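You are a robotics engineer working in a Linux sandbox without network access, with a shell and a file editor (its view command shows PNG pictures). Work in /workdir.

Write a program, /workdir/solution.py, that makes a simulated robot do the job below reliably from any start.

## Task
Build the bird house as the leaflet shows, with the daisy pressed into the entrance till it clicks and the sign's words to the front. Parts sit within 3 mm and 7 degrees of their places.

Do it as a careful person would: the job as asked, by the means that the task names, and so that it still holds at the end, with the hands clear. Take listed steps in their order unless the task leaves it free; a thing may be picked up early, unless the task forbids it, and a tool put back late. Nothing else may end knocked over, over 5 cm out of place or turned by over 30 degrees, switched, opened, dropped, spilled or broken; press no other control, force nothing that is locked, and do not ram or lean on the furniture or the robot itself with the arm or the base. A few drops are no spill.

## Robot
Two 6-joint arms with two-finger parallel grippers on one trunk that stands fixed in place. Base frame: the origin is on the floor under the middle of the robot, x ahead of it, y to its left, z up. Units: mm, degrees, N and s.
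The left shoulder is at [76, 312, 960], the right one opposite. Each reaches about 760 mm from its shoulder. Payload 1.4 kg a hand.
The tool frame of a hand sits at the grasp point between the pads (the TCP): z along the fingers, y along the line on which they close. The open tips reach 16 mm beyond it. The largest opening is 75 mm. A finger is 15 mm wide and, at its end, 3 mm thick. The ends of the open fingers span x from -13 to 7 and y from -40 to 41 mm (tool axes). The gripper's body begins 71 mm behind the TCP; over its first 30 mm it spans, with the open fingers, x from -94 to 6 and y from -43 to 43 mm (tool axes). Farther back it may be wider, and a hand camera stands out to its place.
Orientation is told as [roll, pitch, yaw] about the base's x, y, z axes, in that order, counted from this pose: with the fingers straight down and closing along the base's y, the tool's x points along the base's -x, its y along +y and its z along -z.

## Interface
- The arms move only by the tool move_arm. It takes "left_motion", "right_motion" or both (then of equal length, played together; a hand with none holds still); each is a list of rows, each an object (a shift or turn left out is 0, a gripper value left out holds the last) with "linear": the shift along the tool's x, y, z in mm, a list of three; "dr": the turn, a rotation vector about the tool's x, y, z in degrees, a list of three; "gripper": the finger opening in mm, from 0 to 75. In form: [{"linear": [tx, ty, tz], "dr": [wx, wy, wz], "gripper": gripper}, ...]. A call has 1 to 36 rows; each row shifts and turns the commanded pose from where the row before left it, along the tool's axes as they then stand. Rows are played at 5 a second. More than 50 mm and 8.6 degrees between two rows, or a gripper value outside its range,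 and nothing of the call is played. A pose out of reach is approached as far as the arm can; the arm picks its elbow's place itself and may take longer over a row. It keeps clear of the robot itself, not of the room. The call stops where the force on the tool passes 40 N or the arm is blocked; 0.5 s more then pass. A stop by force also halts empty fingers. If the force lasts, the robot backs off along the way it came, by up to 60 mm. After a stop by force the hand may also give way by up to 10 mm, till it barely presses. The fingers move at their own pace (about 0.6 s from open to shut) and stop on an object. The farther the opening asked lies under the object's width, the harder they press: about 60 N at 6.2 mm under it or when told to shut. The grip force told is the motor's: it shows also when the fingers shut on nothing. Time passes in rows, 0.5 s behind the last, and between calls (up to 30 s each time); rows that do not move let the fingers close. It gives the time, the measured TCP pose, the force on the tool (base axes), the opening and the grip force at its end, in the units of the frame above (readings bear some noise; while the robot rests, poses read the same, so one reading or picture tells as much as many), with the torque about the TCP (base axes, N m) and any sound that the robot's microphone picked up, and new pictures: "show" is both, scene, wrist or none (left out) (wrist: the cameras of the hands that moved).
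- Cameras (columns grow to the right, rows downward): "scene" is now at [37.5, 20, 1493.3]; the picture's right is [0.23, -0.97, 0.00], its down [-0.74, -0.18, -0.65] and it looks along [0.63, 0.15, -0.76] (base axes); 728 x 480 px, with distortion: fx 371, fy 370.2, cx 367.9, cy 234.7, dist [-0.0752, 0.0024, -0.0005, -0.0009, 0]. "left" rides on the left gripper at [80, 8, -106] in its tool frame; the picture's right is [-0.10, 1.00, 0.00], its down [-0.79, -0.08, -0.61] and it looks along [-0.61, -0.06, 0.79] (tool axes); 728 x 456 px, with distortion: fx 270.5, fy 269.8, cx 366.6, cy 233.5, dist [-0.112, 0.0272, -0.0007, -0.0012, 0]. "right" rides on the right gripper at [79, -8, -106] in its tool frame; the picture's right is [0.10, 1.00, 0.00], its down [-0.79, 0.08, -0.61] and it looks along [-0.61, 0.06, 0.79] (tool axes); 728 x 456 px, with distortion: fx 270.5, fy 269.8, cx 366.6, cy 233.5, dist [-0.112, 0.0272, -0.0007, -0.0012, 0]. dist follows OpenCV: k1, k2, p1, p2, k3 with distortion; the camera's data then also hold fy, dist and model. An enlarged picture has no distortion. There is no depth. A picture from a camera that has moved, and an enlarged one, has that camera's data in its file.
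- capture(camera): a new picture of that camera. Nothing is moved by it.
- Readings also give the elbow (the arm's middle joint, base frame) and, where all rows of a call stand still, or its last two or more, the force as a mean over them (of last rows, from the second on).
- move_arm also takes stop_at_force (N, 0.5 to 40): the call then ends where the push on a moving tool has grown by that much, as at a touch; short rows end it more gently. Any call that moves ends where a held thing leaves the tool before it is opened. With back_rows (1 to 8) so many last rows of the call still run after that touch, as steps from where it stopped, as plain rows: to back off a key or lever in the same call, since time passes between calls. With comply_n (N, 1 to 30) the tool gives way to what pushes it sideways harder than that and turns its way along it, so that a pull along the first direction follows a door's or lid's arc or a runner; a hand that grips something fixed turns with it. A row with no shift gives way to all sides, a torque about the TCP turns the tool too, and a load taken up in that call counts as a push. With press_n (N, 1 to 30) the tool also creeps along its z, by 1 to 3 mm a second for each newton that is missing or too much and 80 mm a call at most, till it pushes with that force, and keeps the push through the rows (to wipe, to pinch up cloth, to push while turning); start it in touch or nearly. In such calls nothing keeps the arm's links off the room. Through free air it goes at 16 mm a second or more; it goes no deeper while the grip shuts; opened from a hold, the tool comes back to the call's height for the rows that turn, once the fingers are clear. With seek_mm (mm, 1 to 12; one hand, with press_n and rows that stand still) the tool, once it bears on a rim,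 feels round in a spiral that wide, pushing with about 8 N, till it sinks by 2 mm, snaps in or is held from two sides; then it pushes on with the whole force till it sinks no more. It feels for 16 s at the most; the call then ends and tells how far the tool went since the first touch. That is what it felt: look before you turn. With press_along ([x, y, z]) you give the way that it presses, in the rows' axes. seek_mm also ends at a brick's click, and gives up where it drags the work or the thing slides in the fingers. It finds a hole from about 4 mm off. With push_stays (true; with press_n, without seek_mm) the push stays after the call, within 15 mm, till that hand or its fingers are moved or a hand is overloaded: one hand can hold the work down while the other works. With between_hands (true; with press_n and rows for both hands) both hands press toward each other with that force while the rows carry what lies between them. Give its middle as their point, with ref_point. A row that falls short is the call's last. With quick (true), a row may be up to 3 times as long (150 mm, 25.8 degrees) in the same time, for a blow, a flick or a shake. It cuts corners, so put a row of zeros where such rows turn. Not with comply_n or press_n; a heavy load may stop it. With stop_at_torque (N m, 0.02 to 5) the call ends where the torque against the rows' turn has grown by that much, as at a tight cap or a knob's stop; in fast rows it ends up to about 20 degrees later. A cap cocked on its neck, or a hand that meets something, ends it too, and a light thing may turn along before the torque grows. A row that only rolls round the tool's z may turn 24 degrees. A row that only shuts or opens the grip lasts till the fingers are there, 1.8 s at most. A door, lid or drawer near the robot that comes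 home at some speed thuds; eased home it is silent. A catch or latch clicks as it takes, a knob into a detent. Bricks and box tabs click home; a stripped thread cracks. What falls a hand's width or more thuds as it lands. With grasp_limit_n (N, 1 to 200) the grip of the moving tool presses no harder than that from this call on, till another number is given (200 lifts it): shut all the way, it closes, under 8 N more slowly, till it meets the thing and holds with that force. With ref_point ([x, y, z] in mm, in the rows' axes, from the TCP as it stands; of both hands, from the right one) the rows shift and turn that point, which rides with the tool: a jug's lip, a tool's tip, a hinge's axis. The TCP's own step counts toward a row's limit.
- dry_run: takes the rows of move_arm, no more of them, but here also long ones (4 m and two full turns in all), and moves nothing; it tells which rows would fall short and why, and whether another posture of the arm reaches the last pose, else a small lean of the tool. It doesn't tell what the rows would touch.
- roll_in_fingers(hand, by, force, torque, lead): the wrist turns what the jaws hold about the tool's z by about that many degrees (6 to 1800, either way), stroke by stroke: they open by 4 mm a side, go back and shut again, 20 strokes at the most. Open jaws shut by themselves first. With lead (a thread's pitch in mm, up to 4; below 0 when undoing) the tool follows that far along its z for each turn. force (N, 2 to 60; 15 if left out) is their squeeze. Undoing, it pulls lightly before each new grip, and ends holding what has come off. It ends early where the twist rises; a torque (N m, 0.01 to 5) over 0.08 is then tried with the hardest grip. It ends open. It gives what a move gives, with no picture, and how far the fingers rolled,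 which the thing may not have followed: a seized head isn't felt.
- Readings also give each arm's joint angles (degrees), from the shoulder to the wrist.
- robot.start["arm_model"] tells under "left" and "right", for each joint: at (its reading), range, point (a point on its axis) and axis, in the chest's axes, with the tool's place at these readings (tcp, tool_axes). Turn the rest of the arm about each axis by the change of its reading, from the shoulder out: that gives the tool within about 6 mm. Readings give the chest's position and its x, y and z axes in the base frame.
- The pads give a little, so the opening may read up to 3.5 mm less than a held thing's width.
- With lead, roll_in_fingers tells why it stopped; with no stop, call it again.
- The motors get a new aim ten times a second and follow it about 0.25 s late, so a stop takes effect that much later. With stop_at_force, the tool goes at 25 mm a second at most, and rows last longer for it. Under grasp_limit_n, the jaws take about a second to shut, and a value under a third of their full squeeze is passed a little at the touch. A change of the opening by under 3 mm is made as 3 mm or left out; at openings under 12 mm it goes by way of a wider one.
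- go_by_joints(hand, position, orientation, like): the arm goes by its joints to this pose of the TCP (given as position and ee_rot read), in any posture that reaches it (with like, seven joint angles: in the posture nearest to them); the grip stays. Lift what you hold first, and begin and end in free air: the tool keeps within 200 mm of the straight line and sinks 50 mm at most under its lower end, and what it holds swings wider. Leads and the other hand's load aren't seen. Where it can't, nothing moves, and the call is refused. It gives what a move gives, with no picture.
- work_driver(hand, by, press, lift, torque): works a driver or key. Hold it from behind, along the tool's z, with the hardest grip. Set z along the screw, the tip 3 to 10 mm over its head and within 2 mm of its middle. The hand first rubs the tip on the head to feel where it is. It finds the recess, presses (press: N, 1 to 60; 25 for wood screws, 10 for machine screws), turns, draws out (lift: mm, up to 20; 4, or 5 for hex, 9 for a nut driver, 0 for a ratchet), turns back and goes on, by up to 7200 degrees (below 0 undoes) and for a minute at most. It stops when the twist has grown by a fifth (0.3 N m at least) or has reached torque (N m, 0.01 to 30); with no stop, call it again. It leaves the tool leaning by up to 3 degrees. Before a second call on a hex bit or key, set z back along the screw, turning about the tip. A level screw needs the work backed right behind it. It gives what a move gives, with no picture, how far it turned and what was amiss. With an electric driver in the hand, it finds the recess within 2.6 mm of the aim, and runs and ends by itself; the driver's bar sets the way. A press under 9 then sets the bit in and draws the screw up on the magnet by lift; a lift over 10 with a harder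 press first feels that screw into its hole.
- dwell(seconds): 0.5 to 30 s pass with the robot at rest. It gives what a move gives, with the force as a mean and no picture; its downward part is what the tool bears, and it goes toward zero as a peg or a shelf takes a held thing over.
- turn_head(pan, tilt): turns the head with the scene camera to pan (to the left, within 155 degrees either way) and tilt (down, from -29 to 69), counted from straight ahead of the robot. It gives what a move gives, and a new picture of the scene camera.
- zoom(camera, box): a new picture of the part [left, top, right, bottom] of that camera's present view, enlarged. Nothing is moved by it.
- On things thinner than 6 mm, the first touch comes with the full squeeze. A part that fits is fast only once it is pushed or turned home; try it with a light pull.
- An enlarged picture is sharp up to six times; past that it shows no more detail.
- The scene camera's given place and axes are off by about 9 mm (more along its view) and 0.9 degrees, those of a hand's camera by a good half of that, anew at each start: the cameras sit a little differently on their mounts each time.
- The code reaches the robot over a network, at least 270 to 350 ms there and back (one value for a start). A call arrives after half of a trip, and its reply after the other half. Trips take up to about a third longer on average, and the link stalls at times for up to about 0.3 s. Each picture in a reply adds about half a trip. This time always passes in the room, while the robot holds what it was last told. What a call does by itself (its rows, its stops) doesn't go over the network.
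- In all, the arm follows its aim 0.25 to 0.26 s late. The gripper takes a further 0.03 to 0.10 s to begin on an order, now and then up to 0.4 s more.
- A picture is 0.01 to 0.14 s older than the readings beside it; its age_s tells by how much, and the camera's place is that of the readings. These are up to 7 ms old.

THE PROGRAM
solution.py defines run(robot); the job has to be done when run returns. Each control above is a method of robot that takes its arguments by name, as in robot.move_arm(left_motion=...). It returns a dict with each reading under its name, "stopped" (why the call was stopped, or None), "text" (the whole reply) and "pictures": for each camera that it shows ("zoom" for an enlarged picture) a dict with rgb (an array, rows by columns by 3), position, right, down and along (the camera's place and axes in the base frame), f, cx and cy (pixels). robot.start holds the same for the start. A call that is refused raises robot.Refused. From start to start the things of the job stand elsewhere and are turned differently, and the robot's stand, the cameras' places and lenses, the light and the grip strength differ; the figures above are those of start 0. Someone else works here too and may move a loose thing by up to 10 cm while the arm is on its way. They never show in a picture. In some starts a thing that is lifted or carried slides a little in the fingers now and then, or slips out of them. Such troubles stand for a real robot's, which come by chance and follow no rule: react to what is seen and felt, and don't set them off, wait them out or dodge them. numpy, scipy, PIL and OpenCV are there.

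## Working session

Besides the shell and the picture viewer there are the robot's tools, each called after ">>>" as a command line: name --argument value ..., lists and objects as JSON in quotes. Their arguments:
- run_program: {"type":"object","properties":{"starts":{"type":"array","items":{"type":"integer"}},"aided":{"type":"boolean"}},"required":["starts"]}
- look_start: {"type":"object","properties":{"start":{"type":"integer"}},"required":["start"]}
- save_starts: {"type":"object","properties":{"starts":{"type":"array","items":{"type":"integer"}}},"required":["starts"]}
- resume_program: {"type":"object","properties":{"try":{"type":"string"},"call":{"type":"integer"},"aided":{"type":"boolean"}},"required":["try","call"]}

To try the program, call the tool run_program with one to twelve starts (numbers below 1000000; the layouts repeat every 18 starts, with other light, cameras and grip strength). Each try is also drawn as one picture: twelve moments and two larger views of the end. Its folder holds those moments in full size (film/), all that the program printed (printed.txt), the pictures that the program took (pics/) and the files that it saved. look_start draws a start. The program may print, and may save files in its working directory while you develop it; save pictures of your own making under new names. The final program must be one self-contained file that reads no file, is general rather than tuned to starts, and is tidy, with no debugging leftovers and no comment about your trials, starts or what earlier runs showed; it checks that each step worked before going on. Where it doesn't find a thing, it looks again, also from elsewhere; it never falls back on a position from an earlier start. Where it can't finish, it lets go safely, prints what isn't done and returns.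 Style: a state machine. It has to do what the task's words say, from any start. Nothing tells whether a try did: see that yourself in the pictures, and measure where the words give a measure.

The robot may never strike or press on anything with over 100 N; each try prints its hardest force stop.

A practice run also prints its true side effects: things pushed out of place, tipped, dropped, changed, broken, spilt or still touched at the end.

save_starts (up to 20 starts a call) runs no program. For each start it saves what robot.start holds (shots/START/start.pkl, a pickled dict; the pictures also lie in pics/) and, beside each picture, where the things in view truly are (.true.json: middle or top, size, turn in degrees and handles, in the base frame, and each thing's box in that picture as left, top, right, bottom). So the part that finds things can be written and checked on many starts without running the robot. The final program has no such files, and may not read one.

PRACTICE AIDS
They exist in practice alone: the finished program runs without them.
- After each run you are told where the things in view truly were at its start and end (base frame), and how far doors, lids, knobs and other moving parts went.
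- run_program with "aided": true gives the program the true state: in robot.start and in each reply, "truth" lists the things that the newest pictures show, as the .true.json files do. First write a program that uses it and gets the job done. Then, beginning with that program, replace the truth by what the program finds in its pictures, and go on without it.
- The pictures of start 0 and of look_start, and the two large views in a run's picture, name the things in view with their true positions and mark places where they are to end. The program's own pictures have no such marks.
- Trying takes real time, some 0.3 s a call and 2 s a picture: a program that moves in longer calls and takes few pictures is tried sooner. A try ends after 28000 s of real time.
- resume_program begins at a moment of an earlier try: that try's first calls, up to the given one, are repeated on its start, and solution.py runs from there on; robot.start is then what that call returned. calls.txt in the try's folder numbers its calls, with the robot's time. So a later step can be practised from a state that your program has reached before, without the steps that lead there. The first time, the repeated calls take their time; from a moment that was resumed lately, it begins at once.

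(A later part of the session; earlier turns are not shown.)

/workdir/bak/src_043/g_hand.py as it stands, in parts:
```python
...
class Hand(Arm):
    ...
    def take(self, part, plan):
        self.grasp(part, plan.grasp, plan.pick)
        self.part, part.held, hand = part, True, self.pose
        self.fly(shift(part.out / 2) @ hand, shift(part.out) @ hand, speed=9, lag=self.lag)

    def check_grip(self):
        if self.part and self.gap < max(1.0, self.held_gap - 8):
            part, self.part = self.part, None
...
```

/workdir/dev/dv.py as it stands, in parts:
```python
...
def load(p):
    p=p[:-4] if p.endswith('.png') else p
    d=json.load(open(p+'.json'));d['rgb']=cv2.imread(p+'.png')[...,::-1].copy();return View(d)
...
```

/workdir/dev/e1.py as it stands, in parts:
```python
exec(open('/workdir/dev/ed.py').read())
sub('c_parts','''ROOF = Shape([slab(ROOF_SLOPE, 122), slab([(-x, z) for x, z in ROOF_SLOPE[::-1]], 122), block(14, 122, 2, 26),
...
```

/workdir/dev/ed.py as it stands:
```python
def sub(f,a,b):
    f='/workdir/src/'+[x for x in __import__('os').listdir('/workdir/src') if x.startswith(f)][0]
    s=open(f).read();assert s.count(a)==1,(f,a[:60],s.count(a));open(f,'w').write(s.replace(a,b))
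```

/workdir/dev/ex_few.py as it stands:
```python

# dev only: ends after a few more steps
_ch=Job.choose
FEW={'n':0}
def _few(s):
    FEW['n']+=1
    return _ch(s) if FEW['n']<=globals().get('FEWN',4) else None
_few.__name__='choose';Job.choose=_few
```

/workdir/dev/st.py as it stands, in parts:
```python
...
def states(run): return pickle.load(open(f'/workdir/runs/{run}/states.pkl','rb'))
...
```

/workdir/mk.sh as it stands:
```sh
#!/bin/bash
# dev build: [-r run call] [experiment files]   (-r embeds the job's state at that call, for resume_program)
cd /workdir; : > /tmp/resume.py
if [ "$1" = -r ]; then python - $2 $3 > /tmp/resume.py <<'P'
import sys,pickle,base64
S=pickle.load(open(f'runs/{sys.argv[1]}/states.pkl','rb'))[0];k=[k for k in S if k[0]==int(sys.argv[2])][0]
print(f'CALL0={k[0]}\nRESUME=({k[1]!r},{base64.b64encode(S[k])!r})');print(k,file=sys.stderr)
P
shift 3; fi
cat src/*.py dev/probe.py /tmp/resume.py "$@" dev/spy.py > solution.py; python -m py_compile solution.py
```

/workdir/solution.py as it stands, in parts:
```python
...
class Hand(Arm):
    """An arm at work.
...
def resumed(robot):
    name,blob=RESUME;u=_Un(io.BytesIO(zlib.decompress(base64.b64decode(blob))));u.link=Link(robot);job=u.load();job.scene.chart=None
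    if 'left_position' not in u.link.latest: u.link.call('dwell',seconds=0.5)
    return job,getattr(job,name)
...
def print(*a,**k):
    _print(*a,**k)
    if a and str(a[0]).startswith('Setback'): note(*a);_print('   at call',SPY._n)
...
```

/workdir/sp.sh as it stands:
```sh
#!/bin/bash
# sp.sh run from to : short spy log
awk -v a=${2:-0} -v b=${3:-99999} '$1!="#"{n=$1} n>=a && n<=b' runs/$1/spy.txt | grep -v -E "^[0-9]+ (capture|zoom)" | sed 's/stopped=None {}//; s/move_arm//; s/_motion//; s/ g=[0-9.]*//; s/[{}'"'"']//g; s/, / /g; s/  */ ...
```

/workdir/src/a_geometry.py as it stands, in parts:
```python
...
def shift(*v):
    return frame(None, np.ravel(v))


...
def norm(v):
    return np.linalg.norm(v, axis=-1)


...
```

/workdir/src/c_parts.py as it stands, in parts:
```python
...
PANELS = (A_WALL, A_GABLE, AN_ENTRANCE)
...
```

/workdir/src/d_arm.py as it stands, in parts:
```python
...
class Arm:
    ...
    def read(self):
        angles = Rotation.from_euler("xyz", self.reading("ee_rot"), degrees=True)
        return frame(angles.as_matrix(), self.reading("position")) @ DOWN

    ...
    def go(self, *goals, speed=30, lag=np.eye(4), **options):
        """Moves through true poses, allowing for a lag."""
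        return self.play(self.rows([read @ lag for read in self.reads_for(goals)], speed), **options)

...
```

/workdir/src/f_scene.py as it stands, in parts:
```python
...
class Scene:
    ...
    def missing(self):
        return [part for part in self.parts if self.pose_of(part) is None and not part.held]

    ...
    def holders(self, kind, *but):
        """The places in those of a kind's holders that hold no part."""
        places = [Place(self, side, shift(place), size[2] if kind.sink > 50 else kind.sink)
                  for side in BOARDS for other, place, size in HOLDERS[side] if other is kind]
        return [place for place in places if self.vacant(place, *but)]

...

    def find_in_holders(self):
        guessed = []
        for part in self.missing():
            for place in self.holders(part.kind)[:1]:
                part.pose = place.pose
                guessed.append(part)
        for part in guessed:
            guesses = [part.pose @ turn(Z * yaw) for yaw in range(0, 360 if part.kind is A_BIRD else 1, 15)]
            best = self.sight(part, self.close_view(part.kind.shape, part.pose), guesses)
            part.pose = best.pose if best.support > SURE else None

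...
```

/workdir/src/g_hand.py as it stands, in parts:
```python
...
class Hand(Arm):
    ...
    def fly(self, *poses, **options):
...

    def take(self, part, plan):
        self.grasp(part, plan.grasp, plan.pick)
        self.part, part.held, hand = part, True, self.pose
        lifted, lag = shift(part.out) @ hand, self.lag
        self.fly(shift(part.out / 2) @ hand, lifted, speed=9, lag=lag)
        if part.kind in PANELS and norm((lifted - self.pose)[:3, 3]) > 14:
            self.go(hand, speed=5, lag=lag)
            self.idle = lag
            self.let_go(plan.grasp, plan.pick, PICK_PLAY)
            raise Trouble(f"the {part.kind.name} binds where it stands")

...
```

>>> resume_program --try "044_start242" --call 344

```text
start 242: the program ran to its end; ended at 1114 s after 199 calls; force stops 0; side effects: none; picture: runs/045_start242/film.png
truly, at the start (base frame, mm): lawn plate middle [533.0, 44.0, 758.0], turned 106.0 degrees; corner post middle [436.0, 457.0, 812.0], turned -86.0 degrees; corner post middle [440.0, 387.0, 812.0], turned -86.0 degrees; corner post middle [445.0, 317.0, 812.0], turned -86.0 degrees; corner post middle [449.0, 247.0, 812.0], turned -86.0 degrees; side wall middle [528.0, 423.0, 806.0], turned -86.0 degrees; side wall middle [536.0, 293.0, 806.0], turned -86.0 degrees; plain gable middle [638.0, 429.0, 833.0], turned -86.0 degrees; entrance gable middle [646.0, 300.0, 833.0], turned -86.0 degrees; pitched roof middle [625.0, -200.0, 802.0], turned -90.0 degrees; picket fence middle [435.0, -160.0, 782.0], turned -90.0 degrees; picket fence middle [435.0, -260.0, 782.0], turned -90.0 degrees; garden sign middle [515.0, -340.0, 800.0], turned -90.0 degrees; wooden bird middle [702.0, -363.0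, 772.0], turned -160.0 degrees; daisy ring middle [505.0, -170.0, 768.0], turned -90.0 degrees; art brush middle [390.0, -540.0, 755.0], turned -90.0 degrees
truly, at the end (base frame, mm): lawn plate middle [469.0, 33.0, 758.0], turned -90.0 degrees; corner post middle [449.0, 75.0, 811.0], turned -88.0 degrees; corner post middle [533.0, 74.0, 811.0], turned -90.0 degrees; corner post middle [533.0, -10.0, 811.0], turned -90.0 degrees; corner post middle [448.0, -9.0, 811.0], turned 87.0 degrees; side wall middle [491.0, 75.0, 816.0], turned 180.0 degrees; side wall middle [491.0, -10.0, 816.0], turned 180.0 degrees; plain gable middle [533.0, 32.0, 843.0], turned -90.0 degrees; entrance gable middle [449.0, 33.0, 843.0], turned -90.0 degrees; pitched roof middle [625.0, -200.0, 802.0], turned -90.0 degrees; picket fence middle [435.0, -160.0, 782.0], turned -90.0 degrees; picket fence middle [435.0, -260.0, 782.0], turned -90.0 degrees; garden sign middle [515.0, -340.0, 800.0], turned -90.0 degrees; wooden bird middle [702.0, -363.0, 772.0], turned -160.0 degrees; daisy ring middle [444.0, 33.0, 850.0], turned -120.0 degrees; art brush middle [390.0, -540.0, 755.0], turned -90.0 degrees
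cpu 63.553370819 calls 543 t 1112.4
```

```bash
cd /workdir && ./sp.sh 045_start242 344 356 200
```

```text
345 left: 18 t=709.1 p=[511.3 423.0 904.5] r=[0.1 -42.7 5.4] f=[-3.1 -1.0 0.3] gap=75.1 
348 left: 3 t=712.2 p=[516.6 424.9 883.7] r=[1.1 -42.6 4.4] f=[-1.8 -0.5 0.5] gap=75.1 
349 left: 1 t=713.3 p=[516.7 424.4 883.9] r=[1.2 -42.6 4.3] f=[0.8 0.4 -0.1] gap=75.1 
350 left: 6 t=715.5 p=[523.4 424.7 860.0] r=[1.8 -42.2 3.9] f=[0.2 -0.8 1.3] gap=75.1 
351 left: 1 t=717.4 p=[523.8 425.0 860.0] r=[1.9 -42.3 4.3] f=[0.5 0.3 0.7] gap=69.6 
352 left: 6 t=719.4 p=[520.9 423.0 888.2] r=[1.7 -41.7 4.4] f=[1.4 0.9 -2.5] gap=69.6 
# steady side wall 5 L71/40
# carry side wall 5 L71/40
353 left: 16 t=723.6 p=[489.5 75.7 996.1] r=[2.5 -39.8 -90.2] f=[-7.2 1.2 -3.2] gap=69.6 
# mouth [[-1.0 1.2 29.7] [-1.0 1.7 29.1]] rot [0.2 0.5 0.4] lag [-1.8 -0.2 -0.2]
# insert side wall 5 L71/40
356 left: 4 t=727.2 p=[489.7 74.1 983.8] r=[2.8 -39.9 -90.9] f=[1.9 -0.3 0.7] gap=69.6 
```

```bash
cd /workdir && python - <<'E' > dev/ex_bind.py
import pickle
S,PL=pickle.load(open('runs/044_start242/states.pkl','rb'))
aim=[p for p in PL if p[0]==351][0][2]
print(f'''
CALL0=351;FEWN=2
def run(robot):
    job,_=resumed(robot);h=job.hands[0];h.aim=np.array({aim.tolist()});h.part=None;job.part.held=False
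    g=Hand.grasp
    def once(s,*a): Hand.grasp=g
    Hand.grasp=once
    job.run(job.pick)
''')
E
./mk.sh -r 044_start242 352 dev/ex_few.py dev/ex_bind.py; grep -n "RESUME=(" solution.py | cut -c1-40
```

```text
2577:RESUME=('steady',b'eJzdfHkgVd/6NzIU(352, 'steady')
```

>>> resume_program --try "044_start242" --call 351

```text
start 242: the program ran to its end; ended at 775 s after 19 calls; force stops 0; side effects: none; picture: runs/046_start242/film.png
truly, at the start (base frame, mm): lawn plate middle [533.0, 44.0, 758.0], turned 106.0 degrees; corner post middle [436.0, 457.0, 812.0], turned -86.0 degrees; corner post middle [440.0, 387.0, 812.0], turned -86.0 degrees; corner post middle [445.0, 317.0, 812.0], turned -86.0 degrees; corner post middle [449.0, 247.0, 812.0], turned -86.0 degrees; side wall middle [528.0, 423.0, 806.0], turned -86.0 degrees; side wall middle [536.0, 293.0, 806.0], turned -86.0 degrees; plain gable middle [638.0, 429.0, 833.0], turned -86.0 degrees; entrance gable middle [646.0, 300.0, 833.0], turned -86.0 degrees; pitched roof middle [625.0, -200.0, 802.0], turned -90.0 degrees; picket fence middle [435.0, -160.0, 782.0], turned -90.0 degrees; picket fence middle [435.0, -260.0, 782.0], turned -90.0 degrees; garden sign middle [515.0, -340.0, 800.0], turned -90.0 degrees; wooden bird middle [702.0, -363.0, 772.0], turned -160.0 degrees; daisy ring middle [505.0, -170.0, 768.0], turned -90.0 degrees; art brush middle [390.0, -540.0, 755.0], turned -90.0 degrees
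truly, at the end (base frame, mm): lawn plate middle [468.0, 33.0, 758.0], turned -90.0 degrees; corner post middle [449.0, 75.0, 811.0], turned -90.0 degrees; corner post middle [533.0, 74.0, 811.0], turned -90.0 degrees; corner post middle [532.0, -10.0, 811.0], turned -90.0 degrees; corner post middle [448.0, -9.0, 811.0], turned 89.0 degrees; side wall middle [518.0, 422.0, 806.0], turned -87.0 degrees; side wall middle [491.0, -10.0, 816.0], turned 180.0 degrees; plain gable middle [628.0, 427.0, 833.0], turned -87.0 degrees; entrance gable middle [636.0, 298.0, 833.0], turned -86.0 degrees; pitched roof middle [625.0, -200.0, 802.0], turned -90.0 degrees; picket fence middle [435.0, -160.0, 782.0], turned -90.0 degrees; picket fence middle [435.0, -260.0, 782.0], turned -90.0 degrees; garden sign middle [515.0, -340.0, 800.0], turned -90.0 degrees; wooden bird middle [702.0, -363.0, 772.0], turned -160.0 degrees; daisy ring middle [505.0, -170.0, 768.0], turned -90.0 degrees; art brush middle [390.0, -540.0, 755.0], turned -90.0 degrees
Setback: the side wall binds where it stands.
   at call 355
Setback: the side wall cannot be brought to its place.
   at call 364
Setback: the side wall cannot be brought to its place.
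   at call 367
cpu 33.135095603 calls 370 t 772.6
```

```bash
cd /workdir && ./sp.sh 046_start242 351 370 200; cat runs/046_start242/vision.txt | head -40; python dev/show.py 046_start242 357 raw
```

```text
352 left: 6 t=719.9 p=[513.9 423.5 877.8] r=[0.6 -39.1 5.4] f=[1.3 -0.2 -4.3] gap=69.6 
353 left: 6 t=722.1 p=[514.9 424.4 868.1] r=[1.6 -40.6 4.5] f=[-2.6 -0.5 1.3] gap=69.6 
354 left: 1 t=723.5 p=[527.5 428.6 875.4] r=[2.7 -44.0 3.8] f=[0.0 0.6 0.2] gap=75.1 
355 left: 9 t=726.3 p=[517.7 429.2 928.7] r=[3.7 -46.0 3.5] f=[0.2 -0.4 -2.3] gap=75.1 
# Setback: the side wall binds where it stands.
# recover side wall 5 L71/40
# survey side wall 5 L71/40
356 left: 18 t=731.0 p=[195.9 527.7 1021.1] r=[-0.3 -5.7 54.5] f=[0.4 -0.4 0.0] gap=75.1 
357 turn_head pan: 0 tilt: 52 t=732.4 p=[195.7 -524.0 1019.3] r=[0.0 -5.2 -55.1] f=[-1.1 -0.5 -0.4] gap=75.1 
# choose side wall None
# plan_righting side wall None
# plan_lift side wall None
# Setback: the side wall cannot be brought to its place.
# recover side wall None
# survey side wall None
365 turn_head pan: 0 tilt: 52 t=758.2 p=[195.7 -524.0 1019.3] r=[0.0 -5.2 -55.1] f=[0.7 0.2 -0.4] gap=75.1 
# choose side wall None
# plan_righting side wall None
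# plan_lift side wall None
# Setback: the side wall cannot be brought to its place.
# recover side wall None
# survey side wall None
368 turn_head pan: 0 tilt: 52 t=772.6 p=[195.7 -524.0 1019.3] r=[0.0 -5.2 -55.1] f=[0.1 -0.1 -0.3] gap=75.1 
358 plate sup=0.99 n=164 d=[ 0.01  0.   -0.03 -0.    0.   -0.  ] at=[474.6  36.8 766. ] yaw=-90.2 up=1.00
358 left sup=0.76 n=400 d=[ 0.72 -9.78  0.01  0.    0.   -0.1 ] at=[548.3 363.2 756. ] yaw=-86.5 up=1.00
358 right sup=0.74 n=162 d=[-0.06 -0.03  0.01  0.   -0.   -0.02] at=[ 552.1 -239.9  756. ] yaw=-89.9 up=1.00
359 side wall sup=0.15 n=49 d=[-1.69 -4.2  -0.09 -0.01 -0.01 -5.15] at=[528.1 298.6 755.9] yaw=-91.6 up=1.00
360 side wall sup=0.21 n=47 d=[-3.59 -0.   -0.2  -0.    5.22 -0.  ] at=[612.  501.3 758. ] yaw=-54.8 up=0.00
360 side wall sup=0.26 n=40 d=[-4.42  0.02  0.54  0.01  4.28  0.  ] at=[609.  504.6 758. ] yaw=-50.5 up=-0.00
360 side wall sup=0.21 n=54 d=[-4.85  0.25  1.92  0.28  6.24 -0.18] at=[592.6 442.8 758.2] yaw=-143.8 up=-0.01
360 side wall sup=0.22 n=48 d=[ 5.04  0.32  4.75  0.11 -7.56 -0.01] at=[534.8 444.7 758.3] yaw=127.4 up=-0.00
360 side wall sup=0.31 n=54 d=[ 1.56 -2.5   5.19 -2.59  2.21 -0.78] at=[591.2 485.4 771.5] yaw=-53.7 up=0.10
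360 side wall sup=0.31 n=46 d=[ 3.13  1.57  1.68  0.52  4.51 -0.96] at=[602.6 494.5 774.5] yaw=-45.4 up=-0.13
360 side wall sup=0.31 n=46 d=[-10.97   0.49  -1.29  -0.66   4.52   0.86] at=[530.8 426.3 761.3] yaw=134.6 up=0.13
361 side wall sup=0.29 n=51 d=[-9.23 -0.08  4.22 -0.01 -6.42  0.  ] at=[572.4 473.3 757.9] yaw=-51.4 up=0.00
361 side wall sup=0.31 n=51 d=[-0.91  0.05  0.92  0.02  1.05 -0.01] at=[571.  473.4 758.1] yaw=-50.4 up=-0.00
361 side wall sup=0.31 n=39 d=[-9.03 -0.8   3.25  0.13 -6.55  0.28] at=[573.2 473.8 757.2] yaw=-51.6 up=-0.00
361 side wall sup=0.30 n=41 d=[-3.68 -0.15 -2.19 -0.02  8.51 -0.18] at=[494.2 411.1 757.9] yaw=128.5 up=0.00
361 side wall sup=0.43 n=52 d=[-3.37 -0.28 -0.   -0.22  1.67 -0.13] at=[548.6 454.6 759.1] yaw=-49.3 up=0.48
361 side wall sup=0.43 n=53 d=[-2.32  2.12 -1.37  1.06  0.57 -0.09] at=[549.9 455.7 760.3] yaw=-49.3 up=0.46
361 side wall sup=0.50 n=61 d=[ 1.32  0.18 -0.52  0.19  0.68 -1.19] at=[480.  397.8 806.8] yaw=131.4 up=-0.48
362 side wall sup=0.22 n=58 d=[-7.03  0.02  0.53  0.01  5.81  0.  ] at=[648.4 527.8 758. ] yaw=-54.2 up=-0.00
362 side wall sup=0.17 n=51 d=[-0.89  0.05 -2.48 -0.01  3.27  0.  ] at=[649.9 529.9 758.1] yaw=-50.9 up=-0.00
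362 side wall sup=0.27 n=44 d=[-3.16 -1.01 -0.05 -1.63  5.89 -0.1 ] at=[567.3 469.2 757. ] yaw=125.9 up=0.03
363 side wall sup=0.08 n=31 d=[-1.66 -0.02  0.01 -0.    0.82 -0.  ] at=[554.2 570.1 752. ] yaw=15.8 up=0.00
363 side wall sup=0.09 n=31 d=[-0.52 -0.02  0.14  0.   -0.33 -0.  ] at=[553.8 569.8 752. ] yaw=15.5 up=-0.00
363 side wall sup=0.10 n=31 d=[-1.41 -0.46 -0.15  0.33  0.44 -0.46] at=[554.4 570.3 751.5] yaw=15.4 up=-0.01
364 post sup=0.96 n=110 d=[ 0.14 -0.07 -0.06 -0.8   0.07 -1.68] at=[454.1  -5.2 765.2] yaw=178.9 up=1.00
364 post sup=0.80 n=90 d=[-0.06 -0.39 -0.12  0.8   0.32 -0.52] at=[538.4  -5.6 765.3] yaw=-0.4 up=1.00
364 post sup=0.80 n=90 d=[-0.12 -0.18 -0.18  0.1   0.04 -0.29] at=[538.3  -5.6 765.8] yaw=-0.5 up=1.00
364 post sup=0.82 n=121 d=[-0.2   0.03 -0.25  0.26  0.15  0.21] at=[539.2  78.6 765.8] yaw=-0.2 up=1.00
364 post sup=0.86 n=122 d=[-0.11 -0.09 -0.24  0.34  0.13 -0.26] at=[455.4  79.  765.7] yaw=0.5 up=1.00
364 side wall sup=0.96 n=20 d=[ 0.35 -0.1   0.15  0.46 -0.1  -0.04] at=[496.8  -5.3 765.7] yaw=-0.2 up=1.00
366 plate sup=0.98 n=164 d=[-0.   -0.   -0.03 -0.    0.    0.  ] at=[474.6  36.8 766. ] yaw=-90.2 up=1.00
366 left sup=0.76 n=380 d=[ 0.03 -0.11  0.02  0.    0.   -0.01] at=[548.2 363.2 756. ] yaw=-86.5 up=1.00
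366 right sup=0.75 n=163 d=[ 0.13 -0.07  0.02  0.   -0.    0.  ] at=[ 552.1 -240.   756. ] yaw=-89.9 up=1.00
367 post sup=0.96 n=110 d=[ 0.14 -0.09 -0.06 -0.82  0.07 -1.66] at=[454.1  -5.2 765.2] yaw=178.9 up=1.00
367 post sup=0.76 n=90 d=[-0.06 -0.34 -0.13  0.84  0.33 -0.54] at=[538.4  -5.5 765.3] yaw=-0.5 up=1.00
367 post sup=0.77 n=90 d=[-0.13 -0.13 -0.19  0.14  0.04 -0.29] at=[538.3  -5.5 765.8] yaw=-0.5 up=1.00
367 post sup=0.82 n=121 d=[-0.14  0.03 -0.21  0.27  0.09  0.2 ] at=[539.3  78.6 765.8] yaw=-0.2 up=1.00
367 post sup=0.86 n=122 d=[-0.01 -0.08 -0.19  0.34  0.05 -0.31] at=[455.5  79.  765.8] yaw=0.5 up=1.00
367 side wall sup=0.96 n=20 d=[ 0.35 -0.1   0.15  0.46 -0.11 -0.04] at=[496.8  -5.3 765.7] yaw=-0.2 up=1.00
369 plate sup=0.98 n=164 d=[ 0.   -0.   -0.03 -0.    0.   -0.  ] at=[474.6  36.8 766. ] yaw=-90.2 up=1.00
```

View /workdir/runs/046_start242/film.png

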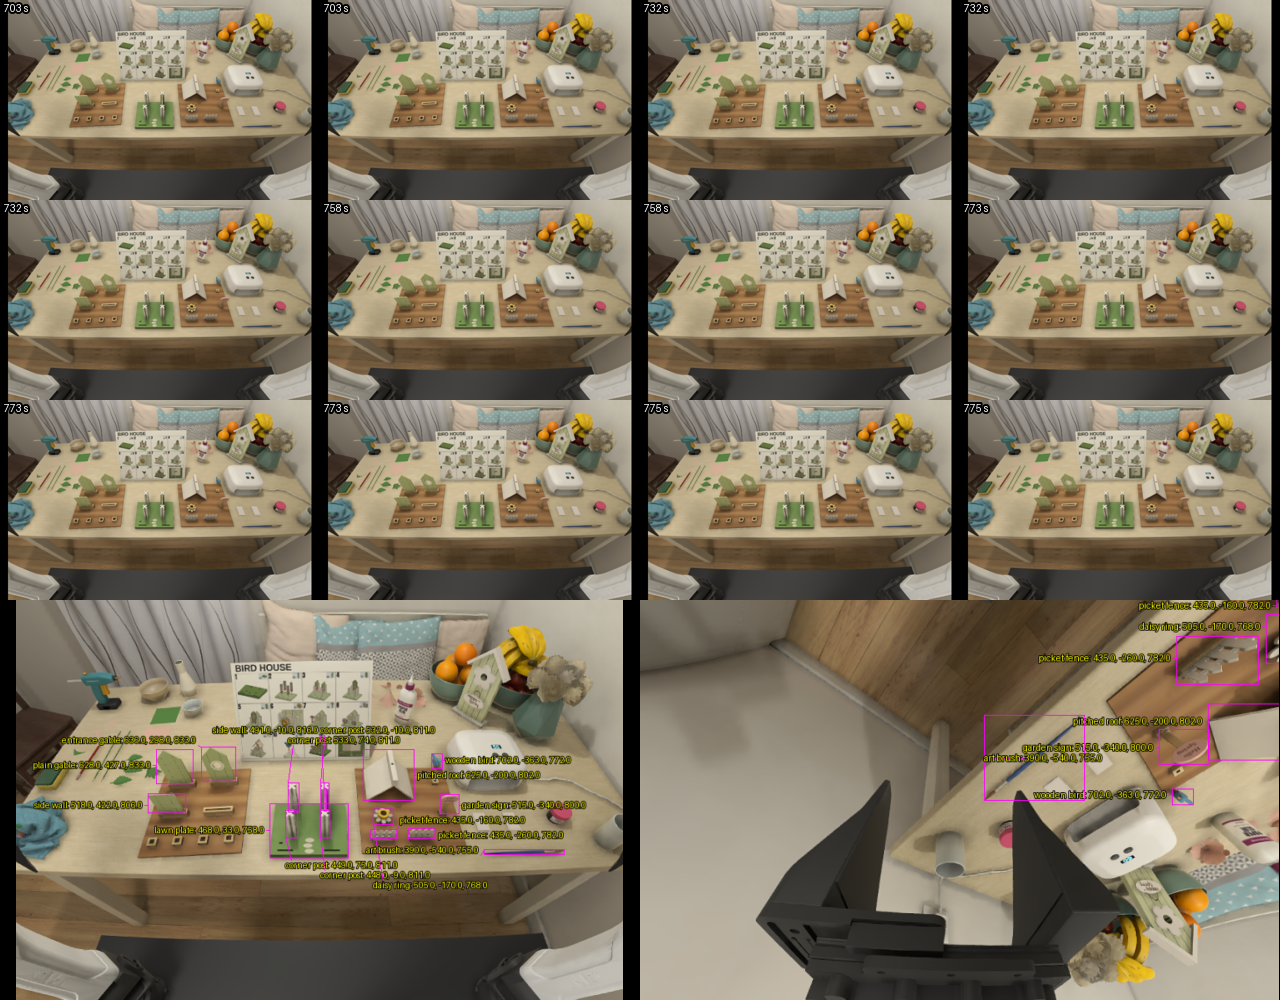

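```bash
cd /workdir && python - <<'E'
exec(open('/workdir/dev/ed.py').read())
sub('g_hand','''        lifted, lag = shift(part.out) @ hand, self.lag
        self.fly(shift(part.out / 2) @ hand, lifted, speed=9, lag=lag)
        if part.kind in PANELS and norm((lifted - self.pose)[:3, 3]) > 14:
            self.go(hand, speed=5, lag=lag)
            self.idle = lag
''','''        self.fly(shift(part.out / 2) @ hand, shift(part.out) @ hand, speed=9, lag=self.lag)
        if part.kind in PANELS and norm((self.pose - hand)[:3, 3] - part.out) > 14:
            self.fly(shift(-part.out) @ self.pose, speed=5, lag=self.idle)
''')
sub('g_hand','''    def take(self, part, plan):
''','''    def take(self, part, plan):
        """Grasps a part and lifts it. A panel that binds in its slot and holds the hand back is lowered again."""
''')
sub('f_scene','''    def find_in_holders(self):
        guessed = []
        for part in self.missing():
            for place in self.holders(part.kind)[:1]:
                part.pose = place.pose
                guessed.append(part)
''','''    def find_in_holders(self):
        """Looks for each missing part in a vacant holder: in the nearest to where it was last seen."""
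        guessed = []
        for part in self.missing():
            if poses := [place.pose for place in self.holders(part.kind)]:
                part.pose = min(poses, key=lambda pose: 0 if part.last is None else norm((pose - part.last)[:3, 3]))
                guessed.append(part)
''')
E
sed -i 's/FEWN=2/FEWN=3/' dev/ex_bind.py; ./mk.sh -r 044_start242 352 dev/ex_few.py dev/ex_bind.py; awk 'length>120' src/*.py
```

```text
(352, 'steady')
```

>>> resume_program --try "044_start242" --call 351

```text
start 242: the program ran to its end; ended at 996 s after 153 calls; force stops 0; side effects: none; picture: runs/047_start242/film.png
truly, at the start (base frame, mm): lawn plate middle [533.0, 44.0, 758.0], turned 106.0 degrees; corner post middle [436.0, 457.0, 812.0], turned -86.0 degrees; corner post middle [440.0, 387.0, 812.0], turned -86.0 degrees; corner post middle [445.0, 317.0, 812.0], turned -86.0 degrees; corner post middle [449.0, 247.0, 812.0], turned -86.0 degrees; side wall middle [528.0, 423.0, 806.0], turned -86.0 degrees; side wall middle [536.0, 293.0, 806.0], turned -86.0 degrees; plain gable middle [638.0, 429.0, 833.0], turned -86.0 degrees; entrance gable middle [646.0, 300.0, 833.0], turned -86.0 degrees; pitched roof middle [625.0, -200.0, 802.0], turned -90.0 degrees; picket fence middle [435.0, -160.0, 782.0], turned -90.0 degrees; picket fence middle [435.0, -260.0, 782.0], turned -90.0 degrees; garden sign middle [515.0, -340.0, 800.0], turned -90.0 degrees; wooden bird middle [702.0, -363.0, 772.0], turned -160.0 degrees; daisy ring middle [505.0, -170.0, 768.0], turned -90.0 degrees; art brush middle [390.0, -540.0, 755.0], turned -90.0 degrees
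truly, at the end (base frame, mm): lawn plate middle [469.0, 33.0, 758.0], turned -90.0 degrees; corner post middle [449.0, 79.0, 811.0], turned -90.0 degrees; corner post middle [532.0, 79.0, 811.0], turned -90.0 degrees; corner post middle [533.0, -15.0, 811.0], turned -90.0 degrees; corner post middle [448.0, -13.0, 811.0], turned 90.0 degrees; side wall middle [490.0, 80.0, 816.0], turned -179.0 degrees; side wall middle [491.0, -14.0, 816.0], turned 179.0 degrees; plain gable middle [533.0, 31.0, 849.0], turned -87.0 degrees; entrance gable middle [634.0, 298.0, 833.0], turned -86.0 degrees; pitched roof middle [625.0, -200.0, 802.0], turned -90.0 degrees; picket fence middle [435.0, -160.0, 782.0], turned -90.0 degrees; picket fence middle [435.0, -260.0, 782.0], turned -90.0 degrees; garden sign middle [515.0, -340.0, 800.0], turned -90.0 degrees; wooden bird middle [702.0, -363.0, 772.0], turned -160.0 degrees; daisy ring middle [505.0, -170.0, 768.0], turned -90.0 degrees; art brush middle [390.0, -540.0, 755.0], turned -90.0 degrees
Setback: the side wall binds where it stands.
   at call 355
Setback: the fingers are stopped short of the plain gable.
   at call 419
cpu 55.46665631 calls 504 t 944.7
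```

```bash
cd /workdir && ./sp.sh 047_start242 351 504 170
```

```text
352 left: 6 t=720.0 p=[513.8 423.9 877.8] r=[0.7 -39.3 5.4] f=[2.1 0.6 -3.9] gap=69.6 
353 left: 10 t=722.9 p=[514.4 424.8 862.8] r=[0.8 -40.0 5.2] f=[-3.7 -0.9 5.4] gap=69.6 
354 left: 1 t=724.1 p=[522.0 426.6 865.8] r=[1.7 -42.3 4.7] f=[-1.9 0.0 1.7] gap=75.1 
355 left: 8 t=726.6 p=[516.3 426.5 899.8] r=[2.5 -43.7 4.2] f=[1.2 -0.3 -0.5] gap=75.1 
# Setback: the side wall binds where it stands.
# recover side wall 5 L71/40
# survey side wall 5 L71/40
356 left: 18 t=731.2 p=[194.7 526.7 1021.6] r=[-0.3 -5.2 54.9] f=[-1.7 -3.8 -3.6] gap=75.1 
357 turn_head pan: 0 tilt: 52 t=732.7 p=[195.7 -524.0 1019.3] r=[0.0 -5.2 -55.1] f=[-1.1 -0.5 -0.4] gap=75.1 
# choose side wall None
# plan_righting side wall None
# pick side wall 5 L71/40
361 left: 18 t=740.5 p=[496.3 424.6 910.9] r=[0.4 -43.1 5.5] f=[0.1 0.0 1.3] gap=75.1 
364 left: 5 t=744.0 p=[503.8 421.4 883.9] r=[1.4 -42.3 4.3] f=[-0.7 0.6 0.4] gap=75.1 
365 left: 1 t=745.2 p=[503.3 423.0 882.5] r=[1.5 -42.1 4.7] f=[4.1 2.1 -0.6] gap=75.1 
366 left: 1 t=746.3 p=[503.4 422.8 882.2] r=[1.5 -42.1 4.7] f=[0.2 0.3 0.3] gap=75.1 
367 left: 1 t=747.4 p=[502.5 422.8 881.3] r=[1.5 -42.1 4.7] f=[0.3 0.2 0.0] gap=75.1 
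368 left: 1 t=748.5 p=[502.0 422.3 881.0] r=[1.4 -41.9 4.8] f=[0.3 0.1 0.1] gap=75.1 
369 left: 1 t=749.7 p=[501.8 423.4 881.7] r=[1.3 -41.8 5.0] f=[0.7 0.8 -1.1] gap=75.1 
370 left: 6 t=751.8 p=[511.8 424.0 865.3] r=[2.0 -43.0 4.3] f=[-0.3 -0.5 1.6] gap=75.1 
371 left: 1 t=752.9 p=[509.9 423.0 858.9] r=[1.4 -42.5 4.7] f=[-1.2 0.1 0.0] gap=75.1 
372 left: 1 t=754.7 p=[510.3 423.1 859.1] r=[1.5 -42.6 4.9] f=[0.3 -0.3 1.6] gap=69.6 
373 left: 6 t=756.8 p=[507.6 421.5 887.1] r=[1.2 -41.6 5.0] f=[1.1 0.5 -1.5] gap=69.6 
# steady side wall 5 L71/40
# carry side wall 5 L71/40
374 left: 18 t=761.4 p=[490.5 76.5 1015.3] r=[3.5 -40.0 -91.0] f=[-7.8 1.2 -3.9] gap=69.6 
# mouth [[2.6 1.5 48.5] [2.6 1.7 49.4]] rot [ 0.2 -0.8 0.2] lag [ 1.3 -1.6 3.6]
# insert side wall 5 L71/40
377 left: 6 t=765.2 p=[489.1 73.8 983.8] r=[2.1 -39.9 -90.4] f=[3.2 -0.8 1.0] gap=69.6 
378 left: 4 t=766.9 p=[489.1 73.7 974.9] r=[1.9 -40.1 -90.3] f=[2.0 -0.9 1.4] gap=69.6 
# mouth [[-1.3 -0.9 9.1] [-1.3 -1.1 8.7]] rot [ 0.3 0.3 -0.2] lag [ 0.1 -1.7 2.8]
381 left: 2 t=770.0 p=[489.5 74.5 980.5] r=[2.3 -40.3 -90.4] f=[2.8 0.4 0.7] gap=69.6 
382 left: 4 t=771.6 p=[489.6 74.3 969.9] r=[2.2 -40.3 -90.4] f=[-0.2 -0.2 0.3] gap=69.6 
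# mouth [[-0.6 -1.2 4.4] [-0.6 -1.2 4.3]] rot [ 0.1 0. -0. ] lag [ 0.9 -1.4 2.5]
385 left: 4 t=775.1 p=[489.8 75.4 962.6] r=[2.0 -40.2 -90.3] f=[1.9 -1.3 0.7] gap=69.6 
# lead -2.6 -> [-0.7 0.1 -2.9 0.2 0.2 -0. ]
386 left: 2 t=776.4 p=[490.6 75.6 959.9] r=[2.1 -40.2 -90.3] f=[3.3 -1.0 1.4] gap=69.6 
# lead -5.5 -> [ 0.2 0.3 -5.6 0.2 0.1 0. ]
387 left: 2 t=777.7 p=[490.4 75.4 954.5] r=[2.1 -40.2 -90.3] f=[1.1 -1.3 0.1] gap=69.6 
388 left: 5 t=779.6 p=[491.1 75.3 942.8] r=[2.2 -40.2 -90.4] f=[1.7 -0.2 0.5] gap=69.6 
389 left: 5 t=781.5 p=[490.9 75.2 932.1] r=[2.3 -40.3 -90.5] f=[0.8 -1.5 0.0] gap=69.6 
390 left: 4 t=783.2 p=[490.7 75.1 922.6] r=[2.5 -40.3 -90.6] f=[0.6 0.4 -0.2] gap=69.6 
391 left: 4 t=785.0 p=[491.2 75.5 913.7] r=[2.6 -40.4 -90.6] f=[-4.3 1.0 -0.9] gap=69.6 
392 left: 4 t=786.7 p=[491.6 74.6 905.9] r=[2.7 -40.4 -90.7] f=[1.1 -0.8 0.6] gap=69.6 
393 left: 4 t=788.4 p=[491.8 74.9 898.7] r=[2.8 -40.4 -90.8] f=[-0.3 0.0 0.2] gap=69.6 
394 left: 2 t=789.8 p=[492.0 74.8 892.7] r=[2.8 -40.4 -90.8] f=[0.2 0.2 1.2] gap=69.6 
395 left: 2 t=791.0 p=[491.9 75.5 891.8] r=[2.7 -40.4 -90.7] f=[-0.3 -0.4 0.7] gap=69.6 
396 left: 3 t=792.6 p=[492.0 75.6 892.6] r=[2.6 -40.4 -90.6] f=[2.5 -0.9 0.0] gap=69.6 
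# push_home [ 1.8 0.4 27.3 -0. -0.3 0.1]
# release side wall 5 L71/40
397 left: 1 t=793.9 p=[492.6 75.0 892.2] r=[2.8 -40.4 -90.8] f=[1.2 -0.6 -0.3] gap=75.1 
398 left: 8 t=796.4 p=[492.5 87.0 932.0] r=[2.5 -40.5 -90.5] f=[-0.6 0.3 -1.2] gap=75.1 
# check side wall 5 L71/40
# seat (np.True_ array([ 0. 0.1 -0.1 -0.7 0.1 -0. ]))
# survey side wall 5 L71/40
401 left: 33 t=805.4 p=[196.1 525.8 1022.0] r=[-0.5 -5.1 54.7] f=[2.0 3.2 1.2] gap=75.1 
402 turn_head pan: 0 tilt: 52 t=806.8 p=[195.7 -524.0 1019.3] r=[0.0 -5.2 -55.1] f=[-0.7 0.8 0.7] gap=75.1 
# choose side wall None
# plan_righting side wall None
# pick plain gable 6 L71/40
405 left: 20 t=813.9 p=[620.0 428.9 936.1] r=[0.4 -43.0 5.2] f=[-7.1 -1.4 -0.9] gap=75.1 
408 left: 3 t=817.1 p=[620.2 429.3 971.7] r=[0.4 -43.3 5.2] f=[-2.4 -0.9 -1.3] gap=75.1 
411 left: 5 t=821.4 p=[604.2 430.0 924.9] r=[0.7 -42.7 5.1] f=[4.7 0.8 0.9] gap=75.1 
412 left: 3 t=822.9 p=[610.8 430.5 912.9] r=[0.9 -43.5 5.0] f=[-0.8 0.0 0.8] gap=75.1 
413 left: 1 t=824.1 p=[608.5 430.2 907.3] r=[1.4 -42.9 4.7] f=[-6.9 -1.7 -0.4] gap=75.1 
414 left: 1 t=825.1 p=[609.9 432.6 912.3] r=[1.2 -43.4 4.6] f=[5.9 0.9 0.2] gap=75.1 
415 left: 1 t=826.3 p=[608.2 430.7 907.4] r=[1.2 -43.0 4.5] f=[2.9 -0.2 0.7] gap=75.1 
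416 left: 1 t=827.5 p=[608.0 430.8 910.0] r=[1.1 -42.8 4.5] f=[-0.7 -1.1 0.2] gap=75.1 
417 left: 1 t=828.5 p=[609.2 430.4 910.3] r=[1.0 -43.0 5.0] f=[-4.4 -1.3 -1.4] gap=75.1 
418 left: 6 t=830.6 p=[617.3 432.4 894.8] r=[1.2 -43.9 4.9] f=[-0.6 0.2 1.0] gap=75.1 
419 left: 1 t=831.7 p=[618.4 429.9 890.8] r=[1.3 -43.8 4.5] f=[-7.4 -2.2 -0.3] gap=75.1 
# Setback: the fingers are stopped short of the plain gable.
# recover plain gable 6 L71/40
420 left: 4 t=833.4 p=[617.6 430.1 889.5] r=[1.4 -43.7 4.5] f=[-3.9 0.6 -0.7] gap=75.1 
421 left: 8 t=835.9 p=[602.6 430.2 928.8] r=[1.3 -43.1 4.8] f=[-0.6 -1.2 0.3] gap=75.1 
# survey plain gable 6 L71/40
422 left: 19 t=840.7 p=[197.4 525.8 1016.5] r=[-0.2 -5.2 54.8] f=[0.8 2.5 0.5] gap=75.1 
423 turn_head pan: 0 tilt: 52 t=842.1 p=[195.7 -524.0 1019.3] r=[0.0 -5.2 -55.1] f=[1.2 0.3 0.0] gap=75.1 
# choose plain gable None
# plan_righting plain gable None
# pick plain gable 6 L71/40
427 left: 20 t=849.8 p=[614.2 430.7 928.5] r=[0.9 -42.9 1.6] f=[-0.3 -0.4 -0.3] gap=75.1 
430 left: 5 t=854.5 p=[623.8 430.3 909.0] r=[0.4 -42.5 1.7] f=[2.2 0.2 1.1] gap=75.1 
431 left: 1 t=855.5 p=[622.9 428.7 902.2] r=[0.4 -41.7 1.7] f=[-1.0 -0.3 -0.1] gap=75.1 
432 left: 1 t=856.6 p=[622.9 428.9 902.7] r=[0.4 -41.8 1.7] f=[0.2 0.0 0.7] gap=75.1 
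433 left: 1 t=857.7 p=[623.3 428.9 904.4] r=[0.4 -41.8 1.7] f=[-1.7 -0.1 -0.5] gap=75.1 
434 left: 1 t=858.9 p=[623.3 428.9 904.6] r=[0.4 -41.8 1.7] f=[0.1 -0.4 -0.5] gap=75.1 
435 left: 6 t=861.1 p=[629.5 428.9 884.9] r=[0.5 -42.3 1.2] f=[4.5 1.1 -0.3] gap=75.1 
436 left: 1 t=862.2 p=[630.3 429.1 880.7] r=[0.6 -42.0 1.5] f=[-1.6 0.1 -0.3] gap=75.1 
437 left: 1 t=863.9 p=[630.5 428.8 880.8] r=[0.6 -42.0 1.5] f=[-0.2 0.8 2.2] gap=69.6 
438 left: 6 t=866.1 p=[628.6 428.3 906.2] r=[0.3 -41.2 1.7] f=[0.8 0.5 -1.9] gap=69.6 
# steady plain gable 6 L71/40
# carry plain gable 6 L71/40
439 left: 26 t=872.3 p=[524.2 25.3 1031.0] r=[-2.7 -43.4 3.1] f=[-0.3 0.0 2.1] gap=69.6 
# mouth [[1.5 10.0 37.4] [1.5 8.8 38.4]] rot [ 2.1 -0.8 -1. ] lag [0. 0. 0.]
# insert plain gable 6 L71/40
442 left: 4 t=876.2 p=[529.9 23.0 1009.0] r=[-3.9 -45.0 5.3] f=[6.1 -4.3 2.3] gap=69.6 
443 left: 4 t=877.9 p=[530.8 23.2 998.3] r=[-3.8 -44.9 5.2] f=[2.3 -2.5 1.0] gap=69.6 
# mouth [[-1.2 -0.3 4.9] [-1.2 0.3 5.1]] rot [ 0.5 -0.2 0.5] lag [-3. 0.5 -5.2]
446 left: 4 t=881.9 p=[530.1 23.8 994.0] r=[-4.2 -45.6 5.1] f=[2.1 -2.0 0.5] gap=69.6 
# lead -2.6 -> [-1. -0.8 0.6 -0.2 0. 0.1]
# felt [-0.0,0.0,0.6]
447 left: 5 t=884.0 p=[528.9 26.1 1010.8] r=[-4.2 -45.7 5.3] f=[-5.8 4.2 -3.2] gap=69.6 
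448 left: 4 t=885.7 p=[528.7 25.3 999.5] r=[-3.9 -45.5 5.0] f=[0.7 -1.0 0.8] gap=69.6 
449 left: 2 t=887.0 p=[529.3 25.0 997.6] r=[-4.0 -45.5 5.1] f=[1.7 -0.7 0.3] gap=69.6 
# mouth [[-0.1 0.3 4.6] [-0.1 0.8 4.8]] rot [-0.1 -0.2 0.4] lag [-0.9 0.4 -2.3]
# felt [0.0,0.0,1.1]
452 left: 4 t=890.9 p=[531.7 23.8 993.8] r=[-4.9 -46.2 5.3] f=[-0.6 -0.3 0.6] gap=69.6 
# lead -2.6 -> [-2.5 -3.4 -0.3 -0.9 0.4 -0.1]
# felt [0.1,1.0,1.1]
453 left: 5 t=892.8 p=[527.3 24.7 1006.5] r=[-4.3 -45.3 4.5] f=[-7.1 5.9 -3.5] gap=69.6 
454 left: 4 t=894.6 p=[528.8 25.8 997.5] r=[-4.2 -45.4 4.7] f=[4.7 -3.9 2.5] gap=69.6 
# mouth [[-0.1 2.1 4.2] [-0.1 1.8 4.3]] rot [ 0. -0.1 -0.2] lag [-1.1 0.2 -2.1]
# felt [0.1,0.6,0.7]
457 left: 4 t=898.6 p=[529.5 24.3 992.0] r=[-4.4 -45.6 4.8] f=[4.1 -2.4 1.7] gap=69.6 
# lead -2.6 -> [-1.9 0.3 -2. -0.2 0.1 -0.3]
458 left: 2 t=899.9 p=[529.5 25.3 987.9] r=[-4.3 -45.4 4.8] f=[-0.2 -1.2 0.0] gap=69.6 
# lead -5.5 -> [-0.7 0.7 -6.1 0. 0. -0.2]
459 left: 2 t=901.1 p=[530.0 24.9 982.0] r=[-4.3 -45.4 4.7] f=[0.5 -1.8 0.0] gap=69.6 
460 left: 5 t=903.1 p=[529.8 24.3 969.5] r=[-4.2 -45.4 4.7] f=[-0.2 0.1 1.0] gap=69.6 
461 left: 6 t=905.2 p=[529.8 24.6 958.2] r=[-4.3 -45.5 4.8] f=[1.8 -0.6 0.3] gap=69.6 
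462 left: 4 t=906.9 p=[529.8 24.3 949.2] r=[-4.5 -45.6 4.9] f=[0.5 -1.5 0.7] gap=69.6 
463 left: 4 t=908.7 p=[530.1 24.3 941.2] r=[-4.6 -45.7 5.0] f=[0.0 -0.5 0.6] gap=69.6 
464 left: 4 t=910.4 p=[530.5 24.1 933.1] r=[-4.6 -45.7 5.0] f=[0.2 0.6 0.6] gap=69.6 
465 left: 4 t=912.1 p=[530.0 23.9 924.7] r=[-4.5 -45.6 4.9] f=[-0.3 0.5 0.0] gap=69.6 
466 left: 4 t=913.8 p=[529.9 23.5 916.9] r=[-4.5 -45.6 4.8] f=[0.4 -0.3 0.1] gap=69.6 
467 left: 4 t=915.5 p=[529.9 24.1 910.5] r=[-4.5 -45.6 4.9] f=[-0.1 -0.1 0.3] gap=69.6 
468 left: 4 t=917.3 p=[529.7 23.1 904.7] r=[-4.4 -45.5 4.7] f=[-0.4 0.2 1.4] gap=69.6 
469 left: 2 t=918.6 p=[529.7 23.4 903.0] r=[-4.5 -45.6 4.8] f=[-1.7 0.0 3.1] gap=69.6 
470 left: 6 t=920.6 p=[529.2 23.1 898.2] r=[-4.7 -45.4 4.7] f=[-0.6 -0.2 3.6] gap=69.6 
471 left: 2 t=922.0 p=[529.4 23.7 897.5] r=[-4.7 -45.4 4.7] f=[-0.7 0.2 5.9] gap=69.6 
472 left: 8 t=924.5 p=[530.0 23.4 900.1] r=[-4.7 -45.6 4.7] f=[4.8 -3.5 1.0] gap=69.6 
# push_home [-2. 0.4 6.2 -0.1 0.3 -0.6]
# release plain gable 6 L71/40
473 left: 1 t=925.7 p=[529.9 23.3 899.0] r=[-4.8 -45.7 4.7] f=[0.0 -0.8 0.1] gap=75.1 
474 left: 8 t=928.2 p=[518.3 22.8 939.0] r=[-4.9 -45.6 4.6] f=[-3.3 2.9 -2.3] gap=75.1 
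# check plain gable 6 L71/40
# seat (np.True_ array([-0. -0.1 0.4 1.3 1. 1.3]))
# survey plain gable 6 L71/40
477 left: 36 t=941.0 p=[281.5 512.6 1005.4] r=[3.3 -11.0 45.1] f=[3.4 2.1 1.1] gap=75.1 
478 left: 7 t=943.3 p=[195.1 521.9 1019.0] r=[0.2 -5.2 55.3] f=[0.3 1.5 -0.2] gap=75.1 
479 turn_head pan: 0 tilt: 52 t=944.7 p=[195.8 -524.0 1019.3] r=[0.0 -5.2 -55.1] f=[0.2 0.4 0.1] gap=75.1 
```

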